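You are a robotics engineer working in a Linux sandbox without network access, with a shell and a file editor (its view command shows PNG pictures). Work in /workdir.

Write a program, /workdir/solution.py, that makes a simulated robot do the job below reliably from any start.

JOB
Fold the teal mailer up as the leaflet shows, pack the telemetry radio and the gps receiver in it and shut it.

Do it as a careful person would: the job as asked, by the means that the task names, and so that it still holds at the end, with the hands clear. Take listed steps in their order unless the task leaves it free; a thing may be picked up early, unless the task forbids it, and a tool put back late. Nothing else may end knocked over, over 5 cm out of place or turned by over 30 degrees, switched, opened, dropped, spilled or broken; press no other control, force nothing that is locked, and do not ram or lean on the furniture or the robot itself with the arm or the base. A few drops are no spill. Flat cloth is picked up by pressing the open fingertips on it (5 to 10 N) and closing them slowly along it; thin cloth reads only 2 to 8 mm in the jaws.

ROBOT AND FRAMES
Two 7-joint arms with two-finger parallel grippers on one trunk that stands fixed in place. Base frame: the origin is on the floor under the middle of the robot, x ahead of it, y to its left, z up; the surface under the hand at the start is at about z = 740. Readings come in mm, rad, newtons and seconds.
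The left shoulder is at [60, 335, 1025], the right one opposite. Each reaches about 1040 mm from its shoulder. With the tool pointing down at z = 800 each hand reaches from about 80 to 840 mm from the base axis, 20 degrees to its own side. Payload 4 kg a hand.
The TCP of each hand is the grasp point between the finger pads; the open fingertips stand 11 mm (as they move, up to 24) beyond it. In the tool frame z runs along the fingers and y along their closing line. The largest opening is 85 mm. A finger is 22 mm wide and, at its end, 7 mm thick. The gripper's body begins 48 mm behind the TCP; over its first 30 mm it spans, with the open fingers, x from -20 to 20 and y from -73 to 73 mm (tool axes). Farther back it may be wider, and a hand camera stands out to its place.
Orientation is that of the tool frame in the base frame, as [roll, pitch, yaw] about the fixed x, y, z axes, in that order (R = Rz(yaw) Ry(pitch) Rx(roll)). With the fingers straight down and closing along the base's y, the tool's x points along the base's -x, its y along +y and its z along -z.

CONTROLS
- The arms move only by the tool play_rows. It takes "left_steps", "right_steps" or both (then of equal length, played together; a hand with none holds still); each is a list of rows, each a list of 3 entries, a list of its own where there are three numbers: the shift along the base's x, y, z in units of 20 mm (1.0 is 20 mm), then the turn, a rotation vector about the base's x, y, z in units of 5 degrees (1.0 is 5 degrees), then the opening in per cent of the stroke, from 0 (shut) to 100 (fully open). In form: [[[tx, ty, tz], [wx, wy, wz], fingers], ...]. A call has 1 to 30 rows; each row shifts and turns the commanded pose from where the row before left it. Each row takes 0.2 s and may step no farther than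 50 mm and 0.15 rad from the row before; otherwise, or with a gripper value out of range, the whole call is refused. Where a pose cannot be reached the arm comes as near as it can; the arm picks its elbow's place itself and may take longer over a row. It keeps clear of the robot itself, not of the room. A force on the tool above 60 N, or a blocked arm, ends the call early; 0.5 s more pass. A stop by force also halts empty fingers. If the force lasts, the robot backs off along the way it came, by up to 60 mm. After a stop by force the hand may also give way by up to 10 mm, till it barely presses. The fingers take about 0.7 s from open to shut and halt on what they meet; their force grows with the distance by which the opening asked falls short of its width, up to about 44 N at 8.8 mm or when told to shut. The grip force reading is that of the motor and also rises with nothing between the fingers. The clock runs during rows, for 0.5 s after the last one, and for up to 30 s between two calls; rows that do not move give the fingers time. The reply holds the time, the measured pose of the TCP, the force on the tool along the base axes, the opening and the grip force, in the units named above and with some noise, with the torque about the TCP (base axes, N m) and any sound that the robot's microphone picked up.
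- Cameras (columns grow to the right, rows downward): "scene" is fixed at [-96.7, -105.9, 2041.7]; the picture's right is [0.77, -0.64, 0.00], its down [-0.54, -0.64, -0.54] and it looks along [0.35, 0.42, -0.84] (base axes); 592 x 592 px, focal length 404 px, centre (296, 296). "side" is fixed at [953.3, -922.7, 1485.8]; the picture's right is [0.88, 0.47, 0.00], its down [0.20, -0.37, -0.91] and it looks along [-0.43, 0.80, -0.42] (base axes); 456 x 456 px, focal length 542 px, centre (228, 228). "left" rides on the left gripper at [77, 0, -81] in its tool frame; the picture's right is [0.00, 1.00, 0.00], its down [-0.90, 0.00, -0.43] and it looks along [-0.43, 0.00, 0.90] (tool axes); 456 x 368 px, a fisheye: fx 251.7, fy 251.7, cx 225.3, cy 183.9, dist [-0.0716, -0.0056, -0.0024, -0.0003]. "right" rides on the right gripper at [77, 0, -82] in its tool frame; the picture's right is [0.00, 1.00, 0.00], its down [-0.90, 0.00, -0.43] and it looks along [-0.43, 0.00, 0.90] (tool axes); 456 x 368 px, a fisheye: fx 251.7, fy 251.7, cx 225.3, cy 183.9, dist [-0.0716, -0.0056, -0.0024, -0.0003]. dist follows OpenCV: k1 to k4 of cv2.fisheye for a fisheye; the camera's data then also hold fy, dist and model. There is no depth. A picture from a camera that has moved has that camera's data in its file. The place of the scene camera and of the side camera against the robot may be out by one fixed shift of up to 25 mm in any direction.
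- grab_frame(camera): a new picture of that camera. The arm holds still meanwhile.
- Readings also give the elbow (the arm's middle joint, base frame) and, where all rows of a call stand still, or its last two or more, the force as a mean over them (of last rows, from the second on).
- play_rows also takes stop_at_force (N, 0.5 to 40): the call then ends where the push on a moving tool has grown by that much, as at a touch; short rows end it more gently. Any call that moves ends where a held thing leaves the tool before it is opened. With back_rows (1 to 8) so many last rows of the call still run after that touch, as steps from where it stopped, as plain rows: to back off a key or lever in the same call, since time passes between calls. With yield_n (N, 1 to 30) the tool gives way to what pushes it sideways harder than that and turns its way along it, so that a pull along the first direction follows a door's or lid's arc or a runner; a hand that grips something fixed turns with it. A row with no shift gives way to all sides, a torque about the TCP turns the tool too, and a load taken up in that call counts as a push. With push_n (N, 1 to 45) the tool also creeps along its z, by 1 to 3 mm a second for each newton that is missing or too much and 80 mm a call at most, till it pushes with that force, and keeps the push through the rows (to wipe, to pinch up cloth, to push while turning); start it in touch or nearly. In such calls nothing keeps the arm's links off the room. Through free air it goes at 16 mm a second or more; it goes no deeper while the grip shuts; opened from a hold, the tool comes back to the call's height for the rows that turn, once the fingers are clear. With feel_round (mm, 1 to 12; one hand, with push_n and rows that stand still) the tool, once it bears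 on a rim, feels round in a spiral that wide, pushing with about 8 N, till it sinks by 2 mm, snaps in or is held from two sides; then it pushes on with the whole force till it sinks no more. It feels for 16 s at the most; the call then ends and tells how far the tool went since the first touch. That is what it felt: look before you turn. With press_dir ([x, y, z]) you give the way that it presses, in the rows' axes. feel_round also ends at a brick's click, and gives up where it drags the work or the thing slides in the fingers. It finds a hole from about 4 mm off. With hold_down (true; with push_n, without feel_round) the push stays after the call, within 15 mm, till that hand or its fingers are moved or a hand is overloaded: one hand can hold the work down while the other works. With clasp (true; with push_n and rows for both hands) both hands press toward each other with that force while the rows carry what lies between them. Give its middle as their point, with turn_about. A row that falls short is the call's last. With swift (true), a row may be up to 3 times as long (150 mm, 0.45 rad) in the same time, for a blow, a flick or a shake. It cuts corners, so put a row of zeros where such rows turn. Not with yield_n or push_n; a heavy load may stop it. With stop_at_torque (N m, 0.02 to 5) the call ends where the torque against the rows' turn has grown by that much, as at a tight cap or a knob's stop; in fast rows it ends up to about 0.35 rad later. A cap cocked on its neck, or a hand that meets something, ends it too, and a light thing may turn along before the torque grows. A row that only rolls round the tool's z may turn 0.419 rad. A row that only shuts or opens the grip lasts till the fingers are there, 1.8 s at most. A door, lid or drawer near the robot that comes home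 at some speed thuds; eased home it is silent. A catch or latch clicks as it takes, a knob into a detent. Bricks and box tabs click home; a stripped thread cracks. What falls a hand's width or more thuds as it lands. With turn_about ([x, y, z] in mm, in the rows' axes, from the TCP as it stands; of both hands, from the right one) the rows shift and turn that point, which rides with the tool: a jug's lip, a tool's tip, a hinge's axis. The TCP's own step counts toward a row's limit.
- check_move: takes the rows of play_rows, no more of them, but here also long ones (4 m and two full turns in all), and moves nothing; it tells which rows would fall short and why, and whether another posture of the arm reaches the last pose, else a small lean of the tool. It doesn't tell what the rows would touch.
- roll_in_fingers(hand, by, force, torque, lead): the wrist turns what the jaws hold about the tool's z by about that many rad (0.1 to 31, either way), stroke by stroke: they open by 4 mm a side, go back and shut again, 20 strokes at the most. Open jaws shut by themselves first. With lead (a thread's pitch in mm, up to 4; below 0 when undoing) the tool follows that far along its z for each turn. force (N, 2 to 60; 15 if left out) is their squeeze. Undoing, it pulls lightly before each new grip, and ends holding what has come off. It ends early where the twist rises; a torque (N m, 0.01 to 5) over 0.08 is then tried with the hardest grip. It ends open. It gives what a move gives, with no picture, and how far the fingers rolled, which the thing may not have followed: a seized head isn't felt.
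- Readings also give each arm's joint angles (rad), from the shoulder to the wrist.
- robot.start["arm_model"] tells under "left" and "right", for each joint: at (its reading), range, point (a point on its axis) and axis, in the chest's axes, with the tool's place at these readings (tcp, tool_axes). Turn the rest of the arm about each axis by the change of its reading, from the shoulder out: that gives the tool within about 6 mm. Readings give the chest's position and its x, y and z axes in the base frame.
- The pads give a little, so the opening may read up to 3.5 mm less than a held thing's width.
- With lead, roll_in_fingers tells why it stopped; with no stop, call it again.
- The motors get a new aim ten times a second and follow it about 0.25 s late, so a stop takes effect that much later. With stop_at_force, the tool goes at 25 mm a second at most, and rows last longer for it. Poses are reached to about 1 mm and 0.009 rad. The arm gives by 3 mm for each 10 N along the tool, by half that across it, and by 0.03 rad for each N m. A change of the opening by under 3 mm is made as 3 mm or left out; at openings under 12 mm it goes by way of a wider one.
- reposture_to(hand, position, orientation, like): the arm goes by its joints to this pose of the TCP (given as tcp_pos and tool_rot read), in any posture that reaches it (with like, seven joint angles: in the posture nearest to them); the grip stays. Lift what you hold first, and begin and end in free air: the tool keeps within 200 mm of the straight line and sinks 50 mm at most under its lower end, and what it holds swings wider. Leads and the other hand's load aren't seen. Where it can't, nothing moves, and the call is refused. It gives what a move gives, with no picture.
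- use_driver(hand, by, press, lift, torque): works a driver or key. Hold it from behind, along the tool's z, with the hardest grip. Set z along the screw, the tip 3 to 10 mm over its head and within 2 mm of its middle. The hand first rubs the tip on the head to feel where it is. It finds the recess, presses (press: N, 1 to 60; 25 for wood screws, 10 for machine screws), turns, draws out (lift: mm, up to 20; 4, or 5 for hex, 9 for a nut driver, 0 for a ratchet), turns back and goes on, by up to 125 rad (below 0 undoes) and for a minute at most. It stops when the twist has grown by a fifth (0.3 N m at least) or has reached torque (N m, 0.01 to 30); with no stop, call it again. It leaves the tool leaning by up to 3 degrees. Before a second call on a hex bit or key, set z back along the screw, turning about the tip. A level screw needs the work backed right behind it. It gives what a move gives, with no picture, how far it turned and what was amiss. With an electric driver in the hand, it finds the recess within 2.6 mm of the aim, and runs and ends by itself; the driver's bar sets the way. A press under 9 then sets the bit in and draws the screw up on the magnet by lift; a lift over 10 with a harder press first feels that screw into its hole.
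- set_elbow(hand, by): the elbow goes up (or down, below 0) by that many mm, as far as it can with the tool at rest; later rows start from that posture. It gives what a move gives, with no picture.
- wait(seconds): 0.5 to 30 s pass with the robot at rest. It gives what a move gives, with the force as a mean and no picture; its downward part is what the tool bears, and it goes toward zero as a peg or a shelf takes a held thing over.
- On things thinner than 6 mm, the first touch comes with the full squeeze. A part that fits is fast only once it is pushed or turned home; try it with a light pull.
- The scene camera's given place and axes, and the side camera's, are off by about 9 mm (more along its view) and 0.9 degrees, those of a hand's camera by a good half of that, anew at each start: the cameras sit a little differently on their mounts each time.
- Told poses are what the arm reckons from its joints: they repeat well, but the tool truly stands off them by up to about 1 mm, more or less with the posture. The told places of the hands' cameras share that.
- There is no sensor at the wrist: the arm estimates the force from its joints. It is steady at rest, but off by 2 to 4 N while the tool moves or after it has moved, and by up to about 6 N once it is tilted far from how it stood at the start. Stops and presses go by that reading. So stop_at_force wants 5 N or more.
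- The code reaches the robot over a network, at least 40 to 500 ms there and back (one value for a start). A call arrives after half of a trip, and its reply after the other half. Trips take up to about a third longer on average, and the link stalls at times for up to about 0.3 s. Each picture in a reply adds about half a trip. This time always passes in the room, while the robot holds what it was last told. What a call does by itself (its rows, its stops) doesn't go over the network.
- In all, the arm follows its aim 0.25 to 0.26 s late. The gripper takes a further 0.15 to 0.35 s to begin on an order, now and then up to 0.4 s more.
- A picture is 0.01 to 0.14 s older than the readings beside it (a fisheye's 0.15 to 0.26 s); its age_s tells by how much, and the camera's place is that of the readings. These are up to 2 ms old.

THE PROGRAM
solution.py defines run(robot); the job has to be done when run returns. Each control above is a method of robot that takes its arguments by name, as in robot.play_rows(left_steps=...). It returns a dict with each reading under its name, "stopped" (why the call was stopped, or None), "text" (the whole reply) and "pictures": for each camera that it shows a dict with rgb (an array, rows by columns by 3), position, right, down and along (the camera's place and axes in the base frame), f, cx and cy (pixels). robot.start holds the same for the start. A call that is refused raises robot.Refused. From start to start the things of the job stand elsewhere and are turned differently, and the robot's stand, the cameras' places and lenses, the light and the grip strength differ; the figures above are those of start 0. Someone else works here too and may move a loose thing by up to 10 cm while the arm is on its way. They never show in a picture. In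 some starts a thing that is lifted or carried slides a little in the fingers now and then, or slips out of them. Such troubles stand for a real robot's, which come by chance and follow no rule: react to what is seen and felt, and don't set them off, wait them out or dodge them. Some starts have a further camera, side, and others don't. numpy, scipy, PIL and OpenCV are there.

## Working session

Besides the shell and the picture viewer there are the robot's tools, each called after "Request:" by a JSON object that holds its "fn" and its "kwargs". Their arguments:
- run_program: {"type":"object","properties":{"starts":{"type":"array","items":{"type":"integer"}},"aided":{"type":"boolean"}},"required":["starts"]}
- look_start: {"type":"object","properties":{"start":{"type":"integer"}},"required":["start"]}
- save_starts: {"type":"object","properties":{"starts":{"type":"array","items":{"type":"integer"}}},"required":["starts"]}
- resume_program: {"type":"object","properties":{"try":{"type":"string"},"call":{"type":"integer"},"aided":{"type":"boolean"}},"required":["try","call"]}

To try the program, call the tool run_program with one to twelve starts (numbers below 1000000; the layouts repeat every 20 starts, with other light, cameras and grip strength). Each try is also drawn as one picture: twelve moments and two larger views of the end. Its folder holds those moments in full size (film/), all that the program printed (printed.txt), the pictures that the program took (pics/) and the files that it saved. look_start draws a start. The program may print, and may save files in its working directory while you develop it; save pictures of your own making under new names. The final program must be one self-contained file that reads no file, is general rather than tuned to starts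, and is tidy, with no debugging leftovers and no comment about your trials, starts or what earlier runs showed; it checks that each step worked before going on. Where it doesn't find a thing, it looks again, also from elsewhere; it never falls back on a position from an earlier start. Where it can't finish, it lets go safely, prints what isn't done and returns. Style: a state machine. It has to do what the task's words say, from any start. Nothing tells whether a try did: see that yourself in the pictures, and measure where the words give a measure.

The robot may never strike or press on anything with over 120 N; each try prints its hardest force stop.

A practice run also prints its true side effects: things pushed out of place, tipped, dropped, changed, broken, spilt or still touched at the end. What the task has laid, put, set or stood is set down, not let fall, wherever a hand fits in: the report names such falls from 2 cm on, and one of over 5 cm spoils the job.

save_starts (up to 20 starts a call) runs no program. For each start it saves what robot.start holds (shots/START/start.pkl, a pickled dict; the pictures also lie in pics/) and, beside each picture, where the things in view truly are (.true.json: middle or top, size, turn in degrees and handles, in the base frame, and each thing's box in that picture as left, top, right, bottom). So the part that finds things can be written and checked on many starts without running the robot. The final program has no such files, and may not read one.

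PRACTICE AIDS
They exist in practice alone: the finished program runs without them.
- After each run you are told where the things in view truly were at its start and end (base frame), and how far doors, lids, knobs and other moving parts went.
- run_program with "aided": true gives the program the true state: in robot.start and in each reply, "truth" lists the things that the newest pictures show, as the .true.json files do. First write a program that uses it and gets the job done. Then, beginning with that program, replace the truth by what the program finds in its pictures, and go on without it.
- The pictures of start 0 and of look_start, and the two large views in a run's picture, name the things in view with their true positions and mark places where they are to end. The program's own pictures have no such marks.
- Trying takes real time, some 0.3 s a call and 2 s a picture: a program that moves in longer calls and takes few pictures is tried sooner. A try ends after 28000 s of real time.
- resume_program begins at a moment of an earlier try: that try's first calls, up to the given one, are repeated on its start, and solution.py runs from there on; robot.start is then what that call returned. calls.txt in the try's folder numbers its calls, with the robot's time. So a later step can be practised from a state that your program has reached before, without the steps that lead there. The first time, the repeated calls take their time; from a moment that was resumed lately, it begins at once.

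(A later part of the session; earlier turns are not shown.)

Request:
{"fn": "run_program", "kwargs": {"starts": [114,115,116,117,118,119,102,111], "aided": true}}

```text
start 114: the program ran to its end; ended at 801 s after 388 calls; force stops 0; side effects: none; picture: runs/051_start114/film.png
truly, at the start (base frame, mm): teal mailer middle [570.0, -25.0, 741.0], turned -132.0 degrees; telemetry radio middle [525.0, 203.0, 748.0], turned -58.0 degrees; teal mailer inside top [573.0, -28.0, 743.0], turned -132.0 degrees; gps receiver middle [625.0, -354.0, 748.0], turned 137.0 degrees; teal mailer right inner wall middle [448.0, -162.0, 741.0], turned to 0.0 degrees (shut 90.0, open 0.0); teal mailer right wall top middle [470.0, -138.0, 741.0], turned to 0.0 degrees (shut 90.0, open 0.0); teal mailer right back ear middle [559.0, -161.0, 741.0], turned to 0.0 degrees (shut 90.0, open 0.0); teal mailer right outer wall middle [492.0, -113.0, 741.0], turned to -0.0 degrees (shut 90.0, open 0.0); teal mailer left front ear middle [581.0, 111.0, 741.0], turned to -0.0 degrees (shut 90.0, open 0.0); teal mailer right lid wing middle [628.0, -209.0, 741.0], turned to 0.0 degrees (shut 90.0, open 0.0); teal mailer front wall middle [508.0, 30.0, 741.0], turned to 0.0 degrees (shut 90.0, open 0.0); teal mailer right front ear middle [437.0, -51.0, 741.0], turned to -0.0 degrees (shut 90.0, open 0.0); teal mailer back wall middle [633.0, -81.0, 741.0], turned to -0.0 degrees (shut 90.0, open 0.0); teal mailer left outer wall middle [649.0, 63.0, 741.0], turned to -0.0 degrees (shut 90.0, open 0.0); teal mailer left wall top middle [671.0, 88.0, 741.0], turned to 0.0 degrees (shut 90.0, open 0.0); teal mailer left inner wall middle [692.0, 112.0, 741.0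], turned to 0.0 degrees (shut 90.0, open 0.0)
truly, at the end (base frame, mm): teal mailer middle [512.0, 7.0, 741.0], turned -98.0 degrees; telemetry radio middle [512.0, 27.0, 751.0], turned -154.0 degrees; teal mailer inside top [516.0, 6.0, 743.0], turned -98.0 degrees; gps receiver middle [522.0, -22.0, 751.0], turned 139.0 degrees; teal mailer right wall top middle [500.0, -77.0, 800.0], turned to 90.6 degrees (shut 90.0, open 0.0); teal mailer left wall top middle [524.0, 91.0, 801.0], turned to 88.1 degrees (shut 90.0, open 0.0); teal mailer right outer wall middle [499.0, -81.0, 771.0], turned to 89.5 degrees (shut 90.0, open 0.0); teal mailer left outer wall middle [524.0, 95.0, 771.0], turned to 89.5 degrees (shut 90.0, open 0.0); teal mailer right back ear middle [529.0, -81.0, 769.0], turned to 89.5 degrees (shut 90.0, open 0.0); teal mailer left back ear middle [553.0, 87.0, 769.0], turned to 89.5 degrees (shut 90.0, open 0.0); teal mailer right lid wing middle [502.0, -64.0, 777.0], turned to 103.3 degrees (shut 90.0, open 0.0); teal mailer left lid wing middle [523.0, 79.0, 777.0], turned to 100.5 degrees (shut 90.0, open 0.0); teal mailer right inner wall middle [500.0, -74.0, 771.0], turned to 88.7 degrees (shut 90.0, open 0.0); teal mailer left inner wall middle [523.0, 88.0, 772.0], turned to 91.2 degrees (shut 90.0, open 0.0); teal mailer right front ear middle [469.0, -73.0, 770.0], turned to 89.5 degrees (shut 90.0, open 0.0); teal mailer left front ear middle [493.0, 96.0, 770.0], turned to 89.6 degrees (shut 90.0, open 0.0)
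truly, parts that move: teal mailer right inner wall turns from 90 (shut) to 0 (open) degrees: 0 at the start, 0 to 132 on the way, 88.7 at the end; teal mailer right wall top turns from 90 (shut) to 0 (open) degrees: 0 at the start, 0 to 91.8 on the way, 90.6 at the end; teal mailer right back ear turns from 90 (shut) to 0 (open) degrees: 0 at the start, -22.9 to 162.7 on the way, 89.5 at the end; teal mailer right outer wall turns from 90 (shut) to 0 (open) degrees: -0 at the start, -0 to 90.5 on the way, 89.5 at the end; teal mailer left front ear turns from 90 (shut) to 0 (open) degrees: -0 at the start, -16.1 to 166.3 on the way, 89.6 at the end; teal mailer right lid wing turns from 90 (shut) to 0 (open) degrees: 0 at the start, -16.5 to 172 on the way, 103.3 at the end; teal mailer front wall turns from 90 (shut) to 0 (open) degrees: 0 at the start, -0.1 to 142.2 on the way, 89.2 at the end; teal mailer right front ear turns from 90 (shut) to 0 (open) degrees: -0 at the start, -16.1 to 166.9 on the way, 89.5 at the end
The mailer is folded, packed and shut.

start 115: the program ran to its end; ended at 917 s after 394 calls; force stops 0; side effects: none; picture: runs/051_start115/film.png
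truly, at the start (base frame, mm): teal mailer middle [502.0, -68.0, 741.0], turned -69.0 degrees; telemetry radio middle [581.0, 178.0, 748.0], turned -18.0 degrees; teal mailer inside top [506.0, -67.0, 743.0], turned -69.0 degrees; gps receiver middle [527.0, -351.0, 748.0], turned 69.0 degrees; teal mailer left wall top middle [448.0, 72.0, 741.0], turned to 0.0 degrees (shut 90.0, open 0.0); teal mailer left inner wall middle [436.0, 102.0, 741.0], turned to 0.0 degrees (shut 90.0, open 0.0); teal mailer left outer wall middle [459.0, 42.0, 741.0], turned to -0.0 degrees (shut 90.0, open 0.0); teal mailer right front ear middle [464.0, -199.0, 741.0], turned to -0.0 degrees (shut 90.0, open 0.0); teal mailer right wall top middle [556.0, -209.0, 741.0], turned to 0.0 degrees (shut 90.0, open 0.0); teal mailer right inner wall middle [568.0, -239.0, 741.0], turned to 0.0 degrees (shut 90.0, open 0.0); teal mailer left back ear middle [539.0, 62.0, 741.0], turned to 0.0 degrees (shut 90.0, open 0.0); teal mailer right outer wall middle [544.0, -179.0, 741.0], turned to -0.0 degrees (shut 90.0, open 0.0); teal mailer left front ear middle [386.0, 3.0, 741.0], turned to -0.0 degrees (shut 90.0, open 0.0); teal mailer front wall middle [424.0, -98.0, 741.0], turned to 0.0 degrees (shut 90.0, open 0.0); teal mailer left lid wing middle [621.0, 83.0, 741.0], turned to 0.0 degrees (shut 90.0, open 0.0); teal mailer right back ear middle [617.0, -140.0, 741.0], turned to 0.0 degrees (shut 90.0, open 0.0)
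truly, at the end (base frame, mm): teal mailer middle [501.0, 6.0, 741.0], turned -93.0 degrees; telemetry radio middle [496.0, 25.0, 751.0], turned -148.0 degrees; teal mailer inside top [505.0, 6.0, 743.0], turned -93.0 degrees; gps receiver middle [513.0, -23.0, 751.0], turned 76.0 degrees; teal mailer left wall top middle [505.0, 91.0, 801.0], turned to 87.8 degrees (shut 90.0, open 0.0); teal mailer right wall top middle [496.0, -79.0, 801.0], turned to 90.0 degrees (shut 90.0, open 0.0); teal mailer left outer wall middle [505.0, 94.0, 771.0], turned to 89.5 degrees (shut 90.0, open 0.0); teal mailer left back ear middle [535.0, 90.0, 769.0], turned to 89.5 degrees (shut 90.0, open 0.0); teal mailer right outer wall middle [496.0, -82.0, 771.0], turned to 89.5 degrees (shut 90.0, open 0.0); teal mailer left lid wing middle [505.0, 79.0, 777.0], turned to 100.9 degrees (shut 90.0, open 0.0); teal mailer left inner wall middle [505.0, 87.0, 772.0], turned to 91.5 degrees (shut 90.0, open 0.0); teal mailer right back ear middle [526.0, -80.0, 769.0], turned to 89.5 degrees (shut 90.0, open 0.0); teal mailer right lid wing middle [498.0, -66.0, 777.0], turned to 103.3 degrees (shut 90.0, open 0.0); teal mailer right inner wall middle [496.0, -75.0, 772.0], turned to 89.3 degrees (shut 90.0, open 0.0); teal mailer left front ear middle [475.0, 93.0, 770.0], turned to 89.5 degrees (shut 90.0, open 0.0); teal mailer right front ear middle [466.0, -77.0, 770.0], turned to 89.5 degrees (shut 90.0, open 0.0)
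truly, parts that move: teal mailer left wall top turns from 90 (shut) to 0 (open) degrees: 0 at the start, 0 to 92.4 on the way, 87.8 at the end; teal mailer left inner wall turns from 90 (shut) to 0 (open) degrees: 0 at the start, 0 to 132.5 on the way, 91.5 at the end; teal mailer left outer wall turns from 90 (shut) to 0 (open) degrees: -0 at the start, -0.1 to 91.3 on the way, 89.5 at the end; teal mailer right front ear turns from 90 (shut) to 0 (open) degrees: -0 at the start, -19 to 164.2 on the way, 89.5 at the end; teal mailer right wall top turns from 90 (shut) to 0 (open) degrees: 0 at the start, 0 to 91.3 on the way, 90 at the end; teal mailer right inner wall turns from 90 (shut) to 0 (open) degrees: 0 at the start, 0 to 134 on the way, 89.3 at the end; teal mailer left back ear turns from 90 (shut) to 0 (open) degrees: 0 at the start, -16.7 to 161 on the way, 89.5 at the end; teal mailer right outer wall turns from 90 (shut) to 0 (open) degrees: -0 at the start, -0 to 90.6 on the way, 89.5 at the end
The mailer is folded, packed and shut.

start 116: the program ran to its end; ended at 877 s after 389 calls; force stops 0; side effects: none; picture: runs/051_start116/film.png
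truly, at the start (base frame, mm): teal mailer middle [566.0, -51.0, 741.0], turned -152.0 degrees; telemetry radio middle [714.0, 232.0, 748.0], turned 149.0 degrees; teal mailer inside top [568.0, -55.0, 743.0], turned -152.0 degrees; gps receiver middle [458.0, -308.0, 748.0], turned -27.0 degrees; teal mailer right back ear middle [510.0, -175.0, 741.0], turned to 0.0 degrees (shut 90.0, open 0.0); teal mailer right lid wing middle [558.0, -244.0, 741.0], turned to 0.0 degrees (shut 90.0, open 0.0); teal mailer front wall middle [527.0, 22.0, 741.0], turned to 0.0 degrees (shut 90.0, open 0.0); teal mailer left front ear middle [623.0, 73.0, 741.0], turned to -0.0 degrees (shut 90.0, open 0.0); teal mailer right outer wall middle [462.0, -107.0, 741.0], turned to -0.0 degrees (shut 90.0, open 0.0); teal mailer right wall top middle [434.0, -123.0, 741.0], turned to 0.0 degrees (shut 90.0, open 0.0); teal mailer right inner wall middle [405.0, -138.0, 741.0], turned to 0.0 degrees (shut 90.0, open 0.0); teal mailer back wall middle [606.0, -125.0, 741.0], turned to -0.0 degrees (shut 90.0, open 0.0); teal mailer lid middle [645.0, -197.0, 741.0], turned to -0.0 degrees (shut 90.0, open 0.0); teal mailer right front ear middle [432.0, -31.0, 741.0], turned to -0.0 degrees (shut 90.0, open 0.0); teal mailer left outer wall middle [670.0, 5.0, 741.0], turned to -0.0 degrees (shut 90.0, open 0.0); teal mailer tuck flap middle [682.0, -265.0, 741.0], turned to -0.0 degrees (shut 90.0, open 0.0)
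truly, at the end (base frame, mm): teal mailer middle [510.0, 2.0, 741.0], turned -92.0 degrees; telemetry radio middle [714.0, 232.0, 748.0], turned 149.0 degrees; teal mailer inside top [514.0, 2.0, 743.0], turned -92.0 degrees; gps receiver middle [458.0, -308.0, 748.0], turned -27.0 degrees; teal mailer left lid wing middle [580.0, 98.0, 853.0], turned to 0.1 degrees (shut 90.0, open 0.0); teal mailer right lid wing middle [577.0, -99.0, 852.0], turned to -7.8 degrees (shut 90.0, open 0.0); teal mailer tuck flap middle [576.0, 0.0, 929.0], turned to 19.2 degrees (shut 90.0, open 0.0); teal mailer left inner wall middle [515.0, 180.0, 757.0], turned to 27.8 degrees (shut 90.0, open 0.0); teal mailer right inner wall middle [505.0, -180.0, 751.0], turned to 19.4 degrees (shut 90.0, open 0.0); teal mailer right back ear middle [567.0, -109.0, 769.0], turned to -4.2 degrees (shut 90.0, open 0.0); teal mailer left back ear middle [547.0, 85.0, 773.0], turned to 90.9 degrees (shut 90.0, open 0.0); teal mailer lid middle [577.0, 0.0, 852.0], turned to 3.2 degrees (shut 90.0, open 0.0); teal mailer left front ear middle [455.0, 112.0, 769.0], turned to 1.8 degrees (shut 90.0, open 0.0); teal mailer left wall top middle [515.0, 152.0, 742.0], turned to 4.0 degrees (shut 90.0, open 0.0); teal mailer right wall top middle [506.0, -149.0, 742.0], turned to 0.1 degrees (shut 90.0, open 0.0); teal mailer right front ear middle [445.0, -105.0, 769.0], turned to -6.9 degrees (shut 90.0, open 0.0)
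truly, parts that move: teal mailer right back ear turns from 90 (shut) to 0 (open) degrees: 0 at the start, -16.9 to 0.1 on the way, -4.2 at the end; teal mailer right lid wing turns from 90 (shut) to 0 (open) degrees: 0 at the start, -20.3 to 0.2 on the way, -7.8 at the end; teal mailer front wall turns from 90 (shut) to 0 (open) degrees: 0 at the start, 0 to 143.4 on the way, 80.2 at the end; teal mailer left front ear turns from 90 (shut) to 0 (open) degrees: -0 at the start, -19.3 to 14.5 on the way, 1.8 at the end; teal mailer right outer wall turns from 90 (shut) to 0 (open) degrees: -0 at the start, -0.1 to 0.7 on the way, 0.1 at the end; teal mailer right wall top turns from 90 (shut) to 0 (open) degrees: 0 at the start, 0 to 14.4 on the way, 0.1 at the end; teal mailer right inner wall turns from 90 (shut) to 0 (open) degrees: 0 at the start, 0 to 47.5 on the way, 19.4 at the end; teal mailer back wall turns from 90 (shut) to 0 (open) degrees: -0 at the start, -0 to 143.9 on the way, 81.7 at the end
Not done: "roll wall left" keeps failing, so the mailer is left unfinished.

start 117: the program ran to its end; ended at 1113 s after 481 calls; force stops 0; side effects: none; picture: runs/051_start117/film.png
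truly, at the start (base frame, mm): teal mailer middle [579.0, 80.0, 741.0], turned 159.0 degrees; telemetry radio middle [491.0, 299.0, 748.0], turned -59.0 degrees; teal mailer inside top [578.0, 76.0, 743.0], turned 159.0 degrees; gps receiver middle [608.0, -242.0, 748.0], turned -126.0 degrees; teal mailer right front ear middle [506.0, 195.0, 741.0], turned to -0.0 degrees (shut 90.0, open 0.0); teal mailer tuck flap middle [494.0, -148.0, 741.0], turned to -0.0 degrees (shut 90.0, open 0.0); teal mailer right wall top middle [438.0, 133.0, 741.0], turned to 0.0 degrees (shut 90.0, open 0.0); teal mailer right outer wall middle [469.0, 122.0, 741.0], turned to -0.0 degrees (shut 90.0, open 0.0); teal mailer right inner wall middle [408.0, 144.0, 741.0], turned to 0.0 degrees (shut 90.0, open 0.0); teal mailer lid middle [521.0, -75.0, 741.0], turned to -0.0 degrees (shut 90.0, open 0.0); teal mailer front wall middle [608.0, 158.0, 741.0], turned to 0.0 degrees (shut 90.0, open 0.0); teal mailer left lid wing middle [613.0, -110.0, 741.0], turned to 0.0 degrees (shut 90.0, open 0.0); teal mailer right lid wing middle [429.0, -41.0, 741.0], turned to 0.0 degrees (shut 90.0, open 0.0); teal mailer right back ear middle [449.0, 41.0, 741.0], turned to 0.0 degrees (shut 90.0, open 0.0); teal mailer back wall middle [550.0, 2.0, 741.0], turned to -0.0 degrees (shut 90.0, open 0.0); teal mailer left back ear middle [652.0, -35.0, 741.0], turned to 0.0 degrees (shut 90.0, open 0.0)
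truly, at the end (base frame, mm): teal mailer middle [507.0, 6.0, 741.0], turned -92.0 degrees; telemetry radio middle [500.0, 26.0, 751.0], turned -147.0 degrees; teal mailer inside top [511.0, 6.0, 743.0], turned -92.0 degrees; gps receiver middle [518.0, -21.0, 751.0], turned -146.0 degrees; teal mailer left wall top middle [510.0, 91.0, 801.0], turned to 87.3 degrees (shut 90.0, open 0.0); teal mailer right wall top middle [504.0, -79.0, 800.0], turned to 91.1 degrees (shut 90.0, open 0.0); teal mailer right outer wall middle [504.0, -82.0, 771.0], turned to 89.5 degrees (shut 90.0, open 0.0); teal mailer left outer wall middle [510.0, 95.0, 771.0], turned to 89.5 degrees (shut 90.0, open 0.0); teal mailer left back ear middle [540.0, 90.0, 769.0], turned to 89.5 degrees (shut 90.0, open 0.0); teal mailer right back ear middle [534.0, -80.0, 769.0], turned to 89.7 degrees (shut 90.0, open 0.0); teal mailer left lid wing middle [511.0, 79.0, 777.0], turned to 101.0 degrees (shut 90.0, open 0.0); teal mailer left inner wall middle [510.0, 88.0, 772.0], turned to 92.0 degrees (shut 90.0, open 0.0); teal mailer right lid wing middle [505.0, -66.0, 777.0], turned to 103.3 degrees (shut 90.0, open 0.0); teal mailer right inner wall middle [504.0, -75.0, 771.0], turned to 88.2 degrees (shut 90.0, open 0.0); teal mailer right front ear middle [473.0, -78.0, 770.0], turned to 89.6 degrees (shut 90.0, open 0.0); teal mailer left front ear middle [480.0, 93.0, 770.0], turned to 89.5 degrees (shut 90.0, open 0.0)
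truly, parts that move: teal mailer right front ear turns from 90 (shut) to 0 (open) degrees: -0 at the start, -20.8 to 167.2 on the way, 89.6 at the end; teal mailer tuck flap turns from 90 (shut) to 0 (open) degrees: -0 at the start, -0 to 109.9 on the way, 88 at the end; teal mailer right wall top turns from 90 (shut) to 0 (open) degrees: 0 at the start, 0 to 92.5 on the way, 91.1 at the end; teal mailer right outer wall turns from 90 (shut) to 0 (open) degrees: -0 at the start, -0 to 90.6 on the way, 89.5 at the end; teal mailer right inner wall turns from 90 (shut) to 0 (open) degrees: 0 at the start, 0 to 134.7 on the way, 88.2 at the end; teal mailer lid turns from 90 (shut) to 0 (open) degrees: -0 at the start, -0.8 to 91.5 on the way, 91.5 at the end; teal mailer front wall turns from 90 (shut) to 0 (open) degrees: 0 at the start, 0 to 143.9 on the way, 89.4 at the end; teal mailer left lid wing turns from 90 (shut) to 0 (open) degrees: 0 at the start, 0 to 172 on the way, 101 at the end
shut lid: the mailer is not seen where and as it should be
check: the mailer is not seen where and as it should be
The mailer is folded, packed and shut.

start 118: the program ran to its end; ended at 805 s after 394 calls; force stops 0; side effects: none; picture: runs/051_start118/film.png
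truly, at the start (base frame, mm): teal mailer middle [336.0, 109.0, 741.0], turned -67.0 degrees; telemetry radio middle [403.0, 397.0, 748.0], turned 40.0 degrees; teal mailer inside top [339.0, 111.0, 743.0], turned -67.0 degrees; gps receiver middle [549.0, -101.0, 748.0], turned 52.0 degrees; teal mailer right back ear middle [454.0, 41.0, 741.0], turned to 0.0 degrees (shut 90.0, open 0.0); teal mailer right wall top middle [395.0, -30.0, 741.0], turned to 0.0 degrees (shut 90.0, open 0.0); teal mailer right inner wall middle [407.0, -59.0, 741.0], turned to 0.0 degrees (shut 90.0, open 0.0); teal mailer right outer wall middle [382.0, 0.0, 741.0], turned to -0.0 degrees (shut 90.0, open 0.0); teal mailer right lid wing middle [527.0, 83.0, 741.0], turned to 0.0 degrees (shut 90.0, open 0.0); teal mailer right front ear middle [303.0, -23.0, 741.0], turned to -0.0 degrees (shut 90.0, open 0.0); teal mailer back wall middle [413.0, 142.0, 741.0], turned to -0.0 degrees (shut 90.0, open 0.0); teal mailer lid middle [488.0, 174.0, 741.0], turned to -0.0 degrees (shut 90.0, open 0.0); teal mailer front wall middle [259.0, 76.0, 741.0], turned to 0.0 degrees (shut 90.0, open 0.0); teal mailer tuck flap middle [560.0, 205.0, 741.0], turned to -0.0 degrees (shut 90.0, open 0.0); teal mailer left lid wing middle [450.0, 265.0, 741.0], turned to 0.0 degrees (shut 90.0, open 0.0); teal mailer left back ear middle [368.0, 241.0, 741.0], turned to 0.0 degrees (shut 90.0, open 0.0)
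truly, at the end (base frame, mm): teal mailer middle [501.0, 6.0, 741.0], turned -91.0 degrees; telemetry radio middle [504.0, 36.0, 751.0], turned 34.0 degrees; teal mailer inside top [505.0, 5.0, 743.0], turned -91.0 degrees; gps receiver middle [516.0, -21.0, 751.0], turned 49.0 degrees; teal mailer right wall top middle [499.0, -80.0, 800.0], turned to 91.4 degrees (shut 90.0, open 0.0); teal mailer left wall top middle [503.0, 91.0, 801.0], turned to 88.7 degrees (shut 90.0, open 0.0); teal mailer right outer wall middle [499.0, -83.0, 771.0], turned to 89.5 degrees (shut 90.0, open 0.0); teal mailer left outer wall middle [503.0, 94.0, 771.0], turned to 89.5 degrees (shut 90.0, open 0.0); teal mailer right back ear middle [529.0, -80.0, 769.0], turned to 89.5 degrees (shut 90.0, open 0.0); teal mailer right lid wing middle [500.0, -66.0, 777.0], turned to 103.3 degrees (shut 90.0, open 0.0); teal mailer right inner wall middle [499.0, -76.0, 771.0], turned to 87.9 degrees (shut 90.0, open 0.0); teal mailer left back ear middle [533.0, 90.0, 769.0], turned to 89.5 degrees (shut 90.0, open 0.0); teal mailer left lid wing middle [504.0, 79.0, 777.0], turned to 100.5 degrees (shut 90.0, open 0.0); teal mailer left inner wall middle [503.0, 87.0, 772.0], turned to 90.6 degrees (shut 90.0, open 0.0); teal mailer right front ear middle [469.0, -79.0, 770.0], turned to 89.5 degrees (shut 90.0, open 0.0); teal mailer left front ear middle [472.0, 91.0, 770.0], turned to 89.6 degrees (shut 90.0, open 0.0)
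truly, parts that move: teal mailer right back ear turns from 90 (shut) to 0 (open) degrees: 0 at the start, -17.9 to 163.6 on the way, 89.5 at the end; teal mailer right wall top turns from 90 (shut) to 0 (open) degrees: 0 at the start, 0 to 92.7 on the way, 91.4 at the end; teal mailer right inner wall turns from 90 (shut) to 0 (open) degrees: 0 at the start, 0 to 133.4 on the way, 87.9 at the end; teal mailer right outer wall turns from 90 (shut) to 0 (open) degrees: -0 at the start, -0 to 90.5 on the way, 89.5 at the end; teal mailer right lid wing turns from 90 (shut) to 0 (open) degrees: 0 at the start, -19.9 to 172 on the way, 103.3 at the end; teal mailer right front ear turns from 90 (shut) to 0 (open) degrees: -0 at the start, -19.1 to 167.6 on the way, 89.5 at the end; teal mailer back wall turns from 90 (shut) to 0 (open) degrees: -0 at the start, -0 to 144.3 on the way, 91.1 at the end; teal mailer lid turns from 90 (shut) to 0 (open) degrees: -0 at the start, -1.4 to 91.5 on the way, 91.5 at the end
The mailer is folded, packed and shut.

start 119: the program ran to its end; ended at 969 s after 411 calls; force stops 0; side effects: none; picture: runs/051_start119/film.png
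truly, at the start (base frame, mm): teal mailer middle [379.0, 11.0, 741.0], turned -97.0 degrees; telemetry radio middle [421.0, 246.0, 748.0], turned -126.0 degrees; teal mailer inside top [383.0, 10.0, 743.0], turned -97.0 degrees; gps receiver middle [548.0, -337.0, 748.0], turned -169.0 degrees; teal mailer right lid wing middle [531.0, -108.0, 741.0], turned to 0.0 degrees (shut 90.0, open 0.0); teal mailer right back ear middle [447.0, -108.0, 741.0], turned to 0.0 degrees (shut 90.0, open 0.0); teal mailer left back ear middle [474.0, 108.0, 741.0], turned to 0.0 degrees (shut 90.0, open 0.0); teal mailer left inner wall middle [402.0, 192.0, 741.0], turned to 0.0 degrees (shut 90.0, open 0.0); teal mailer right inner wall middle [356.0, -171.0, 741.0], turned to 0.0 degrees (shut 90.0, open 0.0); teal mailer left wall top middle [398.0, 160.0, 741.0], turned to 0.0 degrees (shut 90.0, open 0.0); teal mailer right wall top middle [360.0, -139.0, 741.0], turned to 0.0 degrees (shut 90.0, open 0.0); teal mailer left lid wing middle [556.0, 87.0, 741.0], turned to 0.0 degrees (shut 90.0, open 0.0); teal mailer left outer wall middle [394.0, 128.0, 741.0], turned to -0.0 degrees (shut 90.0, open 0.0); teal mailer right outer wall middle [364.0, -107.0, 741.0], turned to -0.0 degrees (shut 90.0, open 0.0); teal mailer lid middle [543.0, -10.0, 741.0], turned to -0.0 degrees (shut 90.0, open 0.0); teal mailer back wall middle [462.0, 0.0, 741.0], turned to -0.0 degrees (shut 90.0, open 0.0)
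truly, at the end (base frame, mm): teal mailer middle [502.0, -5.0, 741.0], turned -97.0 degrees; telemetry radio middle [501.0, 17.0, 751.0], turned -153.0 degrees; teal mailer inside top [506.0, -5.0, 743.0], turned -97.0 degrees; gps receiver middle [514.0, -33.0, 751.0], turned -167.0 degrees; teal mailer right wall top middle [492.0, -90.0, 800.0], turned to 90.8 degrees (shut 90.0, open 0.0); teal mailer left wall top middle [513.0, 80.0, 801.0], turned to 88.5 degrees (shut 90.0, open 0.0); teal mailer right outer wall middle [491.0, -93.0, 771.0], turned to 89.5 degrees (shut 90.0, open 0.0); teal mailer left outer wall middle [513.0, 83.0, 771.0], turned to 89.5 degrees (shut 90.0, open 0.0); teal mailer right back ear middle [521.0, -93.0, 769.0], turned to 89.5 degrees (shut 90.0, open 0.0); teal mailer right lid wing middle [494.0, -77.0, 777.0], turned to 103.3 degrees (shut 90.0, open 0.0); teal mailer left back ear middle [542.0, 76.0, 769.0], turned to 89.5 degrees (shut 90.0, open 0.0); teal mailer right inner wall middle [492.0, -86.0, 771.0], turned to 88.5 degrees (shut 90.0, open 0.0); teal mailer left lid wing middle [512.0, 67.0, 777.0], turned to 101.0 degrees (shut 90.0, open 0.0); teal mailer left inner wall middle [512.0, 76.0, 772.0], turned to 90.8 degrees (shut 90.0, open 0.0); teal mailer right front ear middle [461.0, -86.0, 770.0], turned to 89.5 degrees (shut 90.0, open 0.0); teal mailer left front ear middle [482.0, 83.0, 770.0], turned to 89.5 degrees (shut 90.0, open 0.0)
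truly, parts that move: teal mailer right lid wing turns from 90 (shut) to 0 (open) degrees: 0 at the start, -18.9 to 172 on the way, 103.3 at the end; teal mailer right back ear turns from 90 (shut) to 0 (open) degrees: 0 at the start, -17.2 to 163.8 on the way, 89.5 at the end; teal mailer left back ear turns from 90 (shut) to 0 (open) degrees: 0 at the start, -17.2 to 161.4 on the way, 89.5 at the end; teal mailer left inner wall turns from 90 (shut) to 0 (open) degrees: 0 at the start, 0 to 131.1 on the way, 90.8 at the end; teal mailer right inner wall turns from 90 (shut) to 0 (open) degrees: 0 at the start, 0 to 137 on the way, 88.5 at the end; teal mailer left wall top turns from 90 (shut) to 0 (open) degrees: 0 at the start, 0 to 92.5 on the way, 88.5 at the end; teal mailer right wall top turns from 90 (shut) to 0 (open) degrees: 0 at the start, 0 to 92 on the way, 90.8 at the end; teal mailer left lid wing turns from 90 (shut) to 0 (open) degrees: 0 at the start, 0 to 172 on the way, 101 at the end
The mailer is folded, packed and shut.

start 102: the program ran to its end; ended at 848 s after 387 calls; force stops 0; side effects: none; picture: runs/051_start102/film.png
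truly, at the start (base frame, mm): teal mailer middle [584.0, 25.0, 741.0], turned -62.0 degrees; telemetry radio middle [368.0, 195.0, 748.0], turned -73.0 degrees; teal mailer inside top [587.0, 27.0, 743.0], turned -62.0 degrees; gps receiver middle [807.0, -212.0, 748.0], turned 103.0 degrees; teal mailer left inner wall middle [497.0, 186.0, 741.0], turned to 0.0 degrees (shut 90.0, open 0.0); teal mailer left back ear middle [604.0, 160.0, 741.0], turned to 0.0 degrees (shut 90.0, open 0.0); teal mailer left wall top middle [512.0, 158.0, 741.0], turned to 0.0 degrees (shut 90.0, open 0.0); teal mailer left lid wing middle [683.0, 191.0, 741.0], turned to 0.0 degrees (shut 90.0, open 0.0); teal mailer left outer wall middle [527.0, 129.0, 741.0], turned to -0.0 degrees (shut 90.0, open 0.0); leaflet middle [821.0, 349.0, 873.0], turned -42.0 degrees; teal mailer right front ear middle [563.0, -110.0, 741.0], turned to -0.0 degrees (shut 90.0, open 0.0); teal mailer left front ear middle [460.0, 82.0, 741.0], turned to -0.0 degrees (shut 90.0, open 0.0); teal mailer back wall middle [657.0, 65.0, 741.0], turned to -0.0 degrees (shut 90.0, open 0.0); teal mailer lid middle [729.0, 104.0, 741.0], turned to -0.0 degrees (shut 90.0, open 0.0); teal mailer right inner wall middle [671.0, -136.0, 741.0], turned to 0.0 degrees (shut 90.0, open 0.0); teal mailer right wall top middle [655.0, -108.0, 741.0], turned to 0.0 degrees (shut 90.0, open 0.0)
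truly, at the end (base frame, mm): teal mailer middle [502.0, 98.0, 741.0], turned -80.0 degrees; telemetry radio middle [494.0, 116.0, 751.0], turned -136.0 degrees; teal mailer inside top [506.0, 98.0, 743.0], turned -80.0 degrees; gps receiver middle [521.0, 75.0, 751.0], turned 109.0 degrees; teal mailer right wall top middle [516.0, 14.0, 801.0], turned to 88.5 degrees (shut 90.0, open 0.0); teal mailer left wall top middle [487.0, 182.0, 801.0], turned to 90.0 degrees (shut 90.0, open 0.0); teal mailer right outer wall middle [517.0, 10.0, 771.0], turned to 89.5 degrees (shut 90.0, open 0.0); teal mailer left outer wall middle [487.0, 185.0, 771.0], turned to 89.5 degrees (shut 90.0, open 0.0); teal mailer right back ear middle [545.0, 19.0, 769.0], turned to 89.5 degrees (shut 90.0, open 0.0); teal mailer left back ear middle [517.0, 186.0, 769.0], turned to 89.5 degrees (shut 90.0, open 0.0); teal mailer left lid wing middle [490.0, 170.0, 777.0], turned to 100.9 degrees (shut 90.0, open 0.0); teal mailer right lid wing middle [515.0, 27.0, 777.0], turned to 103.3 degrees (shut 90.0, open 0.0); teal mailer right inner wall middle [515.0, 17.0, 772.0], turned to 90.9 degrees (shut 90.0, open 0.0); teal mailer left inner wall middle [488.0, 178.0, 772.0], turned to 89.3 degrees (shut 90.0, open 0.0); teal mailer right front ear middle [486.0, 8.0, 770.0], turned to 89.5 degrees (shut 90.0, open 0.0); teal mailer left front ear middle [457.0, 176.0, 770.0], turned to 89.9 degrees (shut 90.0, open 0.0)
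truly, parts that move: teal mailer left inner wall turns from 90 (shut) to 0 (open) degrees: 0 at the start, 0 to 130.2 on the way, 89.3 at the end; teal mailer left back ear turns from 90 (shut) to 0 (open) degrees: 0 at the start, -19.4 to 163 on the way, 89.5 at the end; teal mailer left wall top turns from 90 (shut) to 0 (open) degrees: 0 at the start, 0 to 93.9 on the way, 90 at the end; teal mailer left lid wing turns from 90 (shut) to 0 (open) degrees: 0 at the start, 0 to 172 on the way, 100.9 at the end; teal mailer left outer wall turns from 90 (shut) to 0 (open) degrees: -0 at the start, -0 to 91.3 on the way, 89.5 at the end; teal mailer right front ear turns from 90 (shut) to 0 (open) degrees: -0 at the start, -18.5 to 165.4 on the way, 89.5 at the end; teal mailer left front ear turns from 90 (shut) to 0 (open) degrees: -0 at the start, -18.5 to 172 on the way, 89.9 at the end; teal mailer back wall turns from 90 (shut) to 0 (open) degrees: -0 at the start, -0 to 144.9 on the way, 91.1 at the end
The mailer is folded, packed and shut.

start 111: the program ran to its end; ended at 926 s after 389 calls; force stops 0; side effects: none; picture: runs/051_start111/film.png
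truly, at the start (base frame, mm): teal mailer middle [532.0, -214.0, 741.0], turned -34.0 degrees; telemetry radio middle [455.0, 177.0, 748.0], turned 117.0 degrees; teal mailer inside top [534.0, -211.0, 743.0], turned -34.0 degrees; gps receiver middle [597.0, -456.0, 748.0], turned -39.0 degrees; teal mailer right front ear middle [576.0, -343.0, 741.0], turned to -0.0 degrees (shut 90.0, open 0.0); teal mailer front wall middle [486.0, -283.0, 741.0], turned to 0.0 degrees (shut 90.0, open 0.0); teal mailer left lid wing middle [542.0, -21.0, 741.0], turned to 0.0 degrees (shut 90.0, open 0.0); teal mailer left back ear middle [487.0, -85.0, 741.0], turned to 0.0 degrees (shut 90.0, open 0.0); teal mailer right outer wall middle [630.0, -280.0, 741.0], turned to -0.0 degrees (shut 90.0, open 0.0); teal mailer left inner wall middle [380.0, -112.0, 741.0], turned to 0.0 degrees (shut 90.0, open 0.0); teal mailer left front ear middle [396.0, -222.0, 741.0], turned to -0.0 degrees (shut 90.0, open 0.0); teal mailer left wall top middle [406.0, -130.0, 741.0], turned to 0.0 degrees (shut 90.0, open 0.0); teal mailer right wall top middle [657.0, -298.0, 741.0], turned to 0.0 degrees (shut 90.0, open 0.0); teal mailer left outer wall middle [434.0, -148.0, 741.0], turned to -0.0 degrees (shut 90.0, open 0.0); teal mailer right inner wall middle [684.0, -316.0, 741.0], turned to 0.0 degrees (shut 90.0, open 0.0); teal mailer lid middle [624.0, -77.0, 741.0], turned to -0.0 degrees (shut 90.0, open 0.0)
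truly, at the end (base frame, mm): teal mailer middle [506.0, 3.0, 741.0], turned -93.0 degrees; telemetry radio middle [512.0, 31.0, 751.0], turned 32.0 degrees; teal mailer inside top [510.0, 3.0, 743.0], turned -93.0 degrees; gps receiver middle [518.0, -24.0, 751.0], turned -17.0 degrees; teal mailer left wall top middle [511.0, 88.0, 801.0], turned to 88.9 degrees (shut 90.0, open 0.0); teal mailer right wall top middle [501.0, -82.0, 800.0], turned to 91.2 degrees (shut 90.0, open 0.0); teal mailer left outer wall middle [512.0, 91.0, 771.0], turned to 89.5 degrees (shut 90.0, open 0.0); teal mailer right outer wall middle [501.0, -86.0, 771.0], turned to 89.5 degrees (shut 90.0, open 0.0); teal mailer left back ear middle [541.0, 86.0, 769.0], turned to 89.5 degrees (shut 90.0, open 0.0); teal mailer left lid wing middle [512.0, 76.0, 777.0], turned to 101.1 degrees (shut 90.0, open 0.0); teal mailer left inner wall middle [511.0, 84.0, 772.0], turned to 90.5 degrees (shut 90.0, open 0.0); teal mailer right back ear middle [531.0, -84.0, 769.0], turned to 89.5 degrees (shut 90.0, open 0.0); teal mailer right lid wing middle [503.0, -69.0, 777.0], turned to 103.3 degrees (shut 90.0, open 0.0); teal mailer right inner wall middle [502.0, -78.0, 771.0], turned to 88.1 degrees (shut 90.0, open 0.0); teal mailer left front ear middle [481.0, 90.0, 770.0], turned to 89.5 degrees (shut 90.0, open 0.0); teal mailer right front ear middle [471.0, -80.0, 770.0], turned to 89.5 degrees (shut 90.0, open 0.0)
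truly, parts that move: teal mailer right front ear turns from 90 (shut) to 0 (open) degrees: -0 at the start, -18.1 to 168.4 on the way, 89.5 at the end; teal mailer front wall turns from 90 (shut) to 0 (open) degrees: 0 at the start, 0 to 142.9 on the way, 89.3 at the end; teal mailer left lid wing turns from 90 (shut) to 0 (open) degrees: 0 at the start, 0 to 172 on the way, 101.1 at the end; teal mailer left back ear turns from 90 (shut) to 0 (open) degrees: 0 at the start, -17.1 to 163.4 on the way, 89.5 at the end; teal mailer right outer wall turns from 90 (shut) to 0 (open) degrees: -0 at the start, -0 to 90.6 on the way, 89.5 at the end; teal mailer left inner wall turns from 90 (shut) to 0 (open) degrees: 0 at the start, 0 to 131.2 on the way, 90.5 at the end; teal mailer left front ear turns from 90 (shut) to 0 (open) degrees: -0 at the start, -18.1 to 172 on the way, 89.5 at the end; teal mailer left wall top turns from 90 (shut) to 0 (open) degrees: 0 at the start, -0.1 to 92.9 on the way, 88.9 at the end
The mailer is folded, packed and shut.
```

```bash
cd /workdir; ./summ2 051
```

```text
== 051_start102:  4 slide;
final 847s B=91 F=89 LBE=89 LFE=89 LI=89 LID=91 LO=89 LT=90 LW=100 RBE=89 RFE=89 RI=90 RO=89 RT=88 RW=103 T=88
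== 051_start111:  4 slide;
final 925s B=91 F=89 LBE=89 LFE=89 LI=90 LID=91 LO=89 LT=88 LW=101 RBE=89 RFE=89 RI=88 RO=89 RT=91 RW=103 T=88
== 051_start114:  2 park telemetry radio; 3 slide;
final 800s B=91 F=89 LBE=89 LFE=89 LI=91 LID=91 LO=89 LT=88 LW=100 RBE=89 RFE=89 RI=88 RO=89 RT=90 RW=103 T=88
== 051_start115:  2 park telemetry radio; 4 slide;
final 916s B=91 F=89 LBE=89 LFE=89 LI=91 LID=91 LO=89 LT=87 LW=100 RBE=89 RFE=89 RI=89 RO=89 RT=90 RW=103 T=88
== 051_start116:  6 roll wall left; 7 slide;
final 876s B=81 F=80 LBE=90 LFE=1 LI=27 LID=3 LO=0 LT=4 LW=0 RBE=-4 RFE=-6 RI=19 RO=0 RT=0 RW=-7 T=19
== 051_start117:  2 bend front; 2 shut lid; 8 slide;
  look pose(-4.3,507.7,-4.8) err(2.0,1.4,-2.6) LID=1/88? T=54/91? cpu1.0
  TROUBLE Trouble('the mailer is not seen where and as it should be')
  look pose(-4.3,507.7,-4.8) err(2.0,1.4,-2.6) LID=1/88? T=54/91? cpu1.0
  TROUBLE Trouble('the mailer is not seen where and as it should be')
final 1112s B=91 F=89 LBE=89 LFE=89 LI=92 LID=91 LO=89 LT=87 LW=101 RBE=89 RFE=89 RI=88 RO=89 RT=91 RW=103 T=88
== 051_start118:  4 slide;
final 804s B=91 F=89 LBE=89 LFE=89 LI=90 LID=91 LO=89 LT=88 LW=100 RBE=89 RFE=89 RI=87 RO=89 RT=91 RW=103 T=88
== 051_start119:  2 bend front; 3 park telemetry radio; 3 slide;
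final 967s B=91 F=89 LBE=89 LFE=89 LI=90 LID=91 LO=89 LT=88 LW=101 RBE=89 RFE=89 RI=88 RO=89 RT=90 RW=103 T=88
```

```bash
cd /workdir; ./lf 051_start116 'raise front' 'XXXX' 150 | head -30; echo; ./lf 051_start117 'fold wing and' 'XXXX' 150; echo; ./lf 051_start117 'bend front' 'raise front' 150; ./lf 051_start119 'bend front' 'raise front' 150
```

```text
#123 244s raise front 
  look pose(-1.1,518.2,-2.7) err(-0.1,0.2,-0.0) F=84/83? cpu1.4
#139 283s bend inner right 
  look pose(-1.7,518.6,-2.8) err(-0.1,-0.0,0.1) RI=20/19 cpu1.4
#153 312s bend inner left 
  look pose(-2.1,519.1,-2.7) err(-0.1,0.1,0.1) LI=19/20 cpu1.4
#167 340s fold ears left 
  look pose(7.1,536.8,-17.4) err(0.3,-0.2,0.0) F=84/83? B=68/70 LFE=95/14 LBE=93/95 cpu2.3
#191 397s slide (0,505,0)
  look pose(-2.3,512.7,-3.8) err(-0.3,-0.1,0.1) LFE=95/1 cpu1.3
#200 416s slide (0,505,0)
  look pose(-1.2,507.9,-1.5) err(-0.2,-0.1,0.0) LFE=95/1 cpu1.3
#209 434s right walls left 
  look pose(-0.9,508.7,-1.4) err(0.3,0.5,0.0) F=81/80? B=83/83 LID=5/3 LFE=95/1 cpu1.4
#224 470s roll wall left 
  look pose(-0.3,509.2,-1.4) err(0.7,0.2,0.1) LFE=95/1 LO=9/0? LT=-4/3 LI=8/25 cpu1.5
#257 550s roll wall left 
  look pose(-1.1,509.8,-1.6) err(-0.1,0.0,0.0) LFE=95/1 LO=7/0? LT=-4/3 LI=13/26 cpu1.4
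#290 635s roll wall left 
  look pose(-0.6,510.3,-1.6) err(0.6,-0.1,0.1) LFE=95/1 LO=6/0? LT=-4/3 LI=17/27 cpu1.5
#323 715s roll wall left 
  look pose(-0.8,510.2,-1.5) err(1.0,0.2,0.0) LFE=95/1 LO=8/0? LT=-4/3 LI=11/27 cpu1.5
#356 805s roll wall left 
  look pose(-1.2,510.2,-1.6) err(0.6,-0.0,0.0) LFE=95/1 LO=4/0? LT=-4/4 LI=26/27 cpu1.4
#389 876s roll wall left 
final 876s B=81 F=80 LBE=90 LFE=1 LI=27 LID=3 LO=0 LT=4 LW=0 RBE=-4 RFE=-6 RI=19 RO=0 RT=0 RW=-7 T=19

#390 901s fold wing and tuck 
  look pose(-4.3,507.7,-4.8) err(0.8,-0.7,-0.0) T=54/55 RW=102/103 cpu0.7
#422 975s shut lid 
  look pose(-4.3,507.7,-4.8) err(2.0,1.4,-2.6) LID=1/88? T=54/91? cpu1.0
  TROUBLE Trouble('the mailer is not seen where and as it should be')
  look pose(-4.3,507.7,-4.8) err(2.0,1.4,-2.6) LID=1/88? T=54/91? cpu1.0
  TROUBLE Trouble('the mailer is not seen where and as it should be')
  survey pose(-6.0,506.4,-2.6) err(0.3,0.1,-0.3)  tel(-33,517,-55) in(-27,10,-53) err(3,4,2) z11 t0 gps(24,519,0) in(29,14,3) err(2,1,0) z11 t0 lid 1 
#456 1048s shut lid 
  look pose(-6.4,505.2,-2.2) err(0.1,-1.6,0.0) LID=88/89? T=90/90? cpu0.4
#474 1092s press lid 
  look pose(-6.4,505.4,-2.2) err(-0.1,-1.6,-0.2) LID=90/91? cpu0.3
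#481 1112s END 
final 1112s B=91 F=89 LBE=89 LFE=89 LI=92 LID=91 LO=89 LT=87 LW=101 RBE=89 RFE=89 RI=88 RO=89 RT=91 RW=103 T=88

#154 323s bend front 
  look pose(-1.0,506.3,-2.5) err(-0.3,-0.1,-0.0) F=2/4? cpu1.4
#168 356s bend front 
  look pose(-2.8,514.0,-3.9) err(-0.6,-0.2,0.0) F=21/21? cpu1.4
#182 390s raise front 
#93 209s bend front 
  look pose(-0.6,505.4,-2.4) err(-0.6,-0.6,0.0) F=0/3? cpu1.4
#107 244s bend front 
  look pose(-1.9,513.2,-3.5) err(-0.9,-0.4,0.2) F=15/15? cpu1.4
#121 280s park telemetry radio 
  picked cam-17 lean0 w32.0 tel(-261,624,-17) err(-1,0,0) z8 t0 gps(337,548,0) err(0,0,0) z8 t0
  look pose(-1.7,513.4,-3.5) err(-0.7,-0.1,0.1)  cpu1.3
  parked tel(-260,625,-18) err(-1,0,-1) z8 t0 gps(337,548,0) err(0,0,0) z8 t0
#134 302s park telemetry radio 
  picked cam-16 lean0 w32.0 tel(-260,624,-17) err(0,0,-1) z8 t0 gps(337,548,0) err(0,0,0) z8 t0
  look pose(-1.9,513.2,-3.5) err(-0.9,-0.3,0.1)  cpu1.3
  parked tel(-260,625,-18) err(-1,0,-1) z8 t0 gps(337,548,0) err(0,0,0) z8 t0
#147 322s raise front 
```

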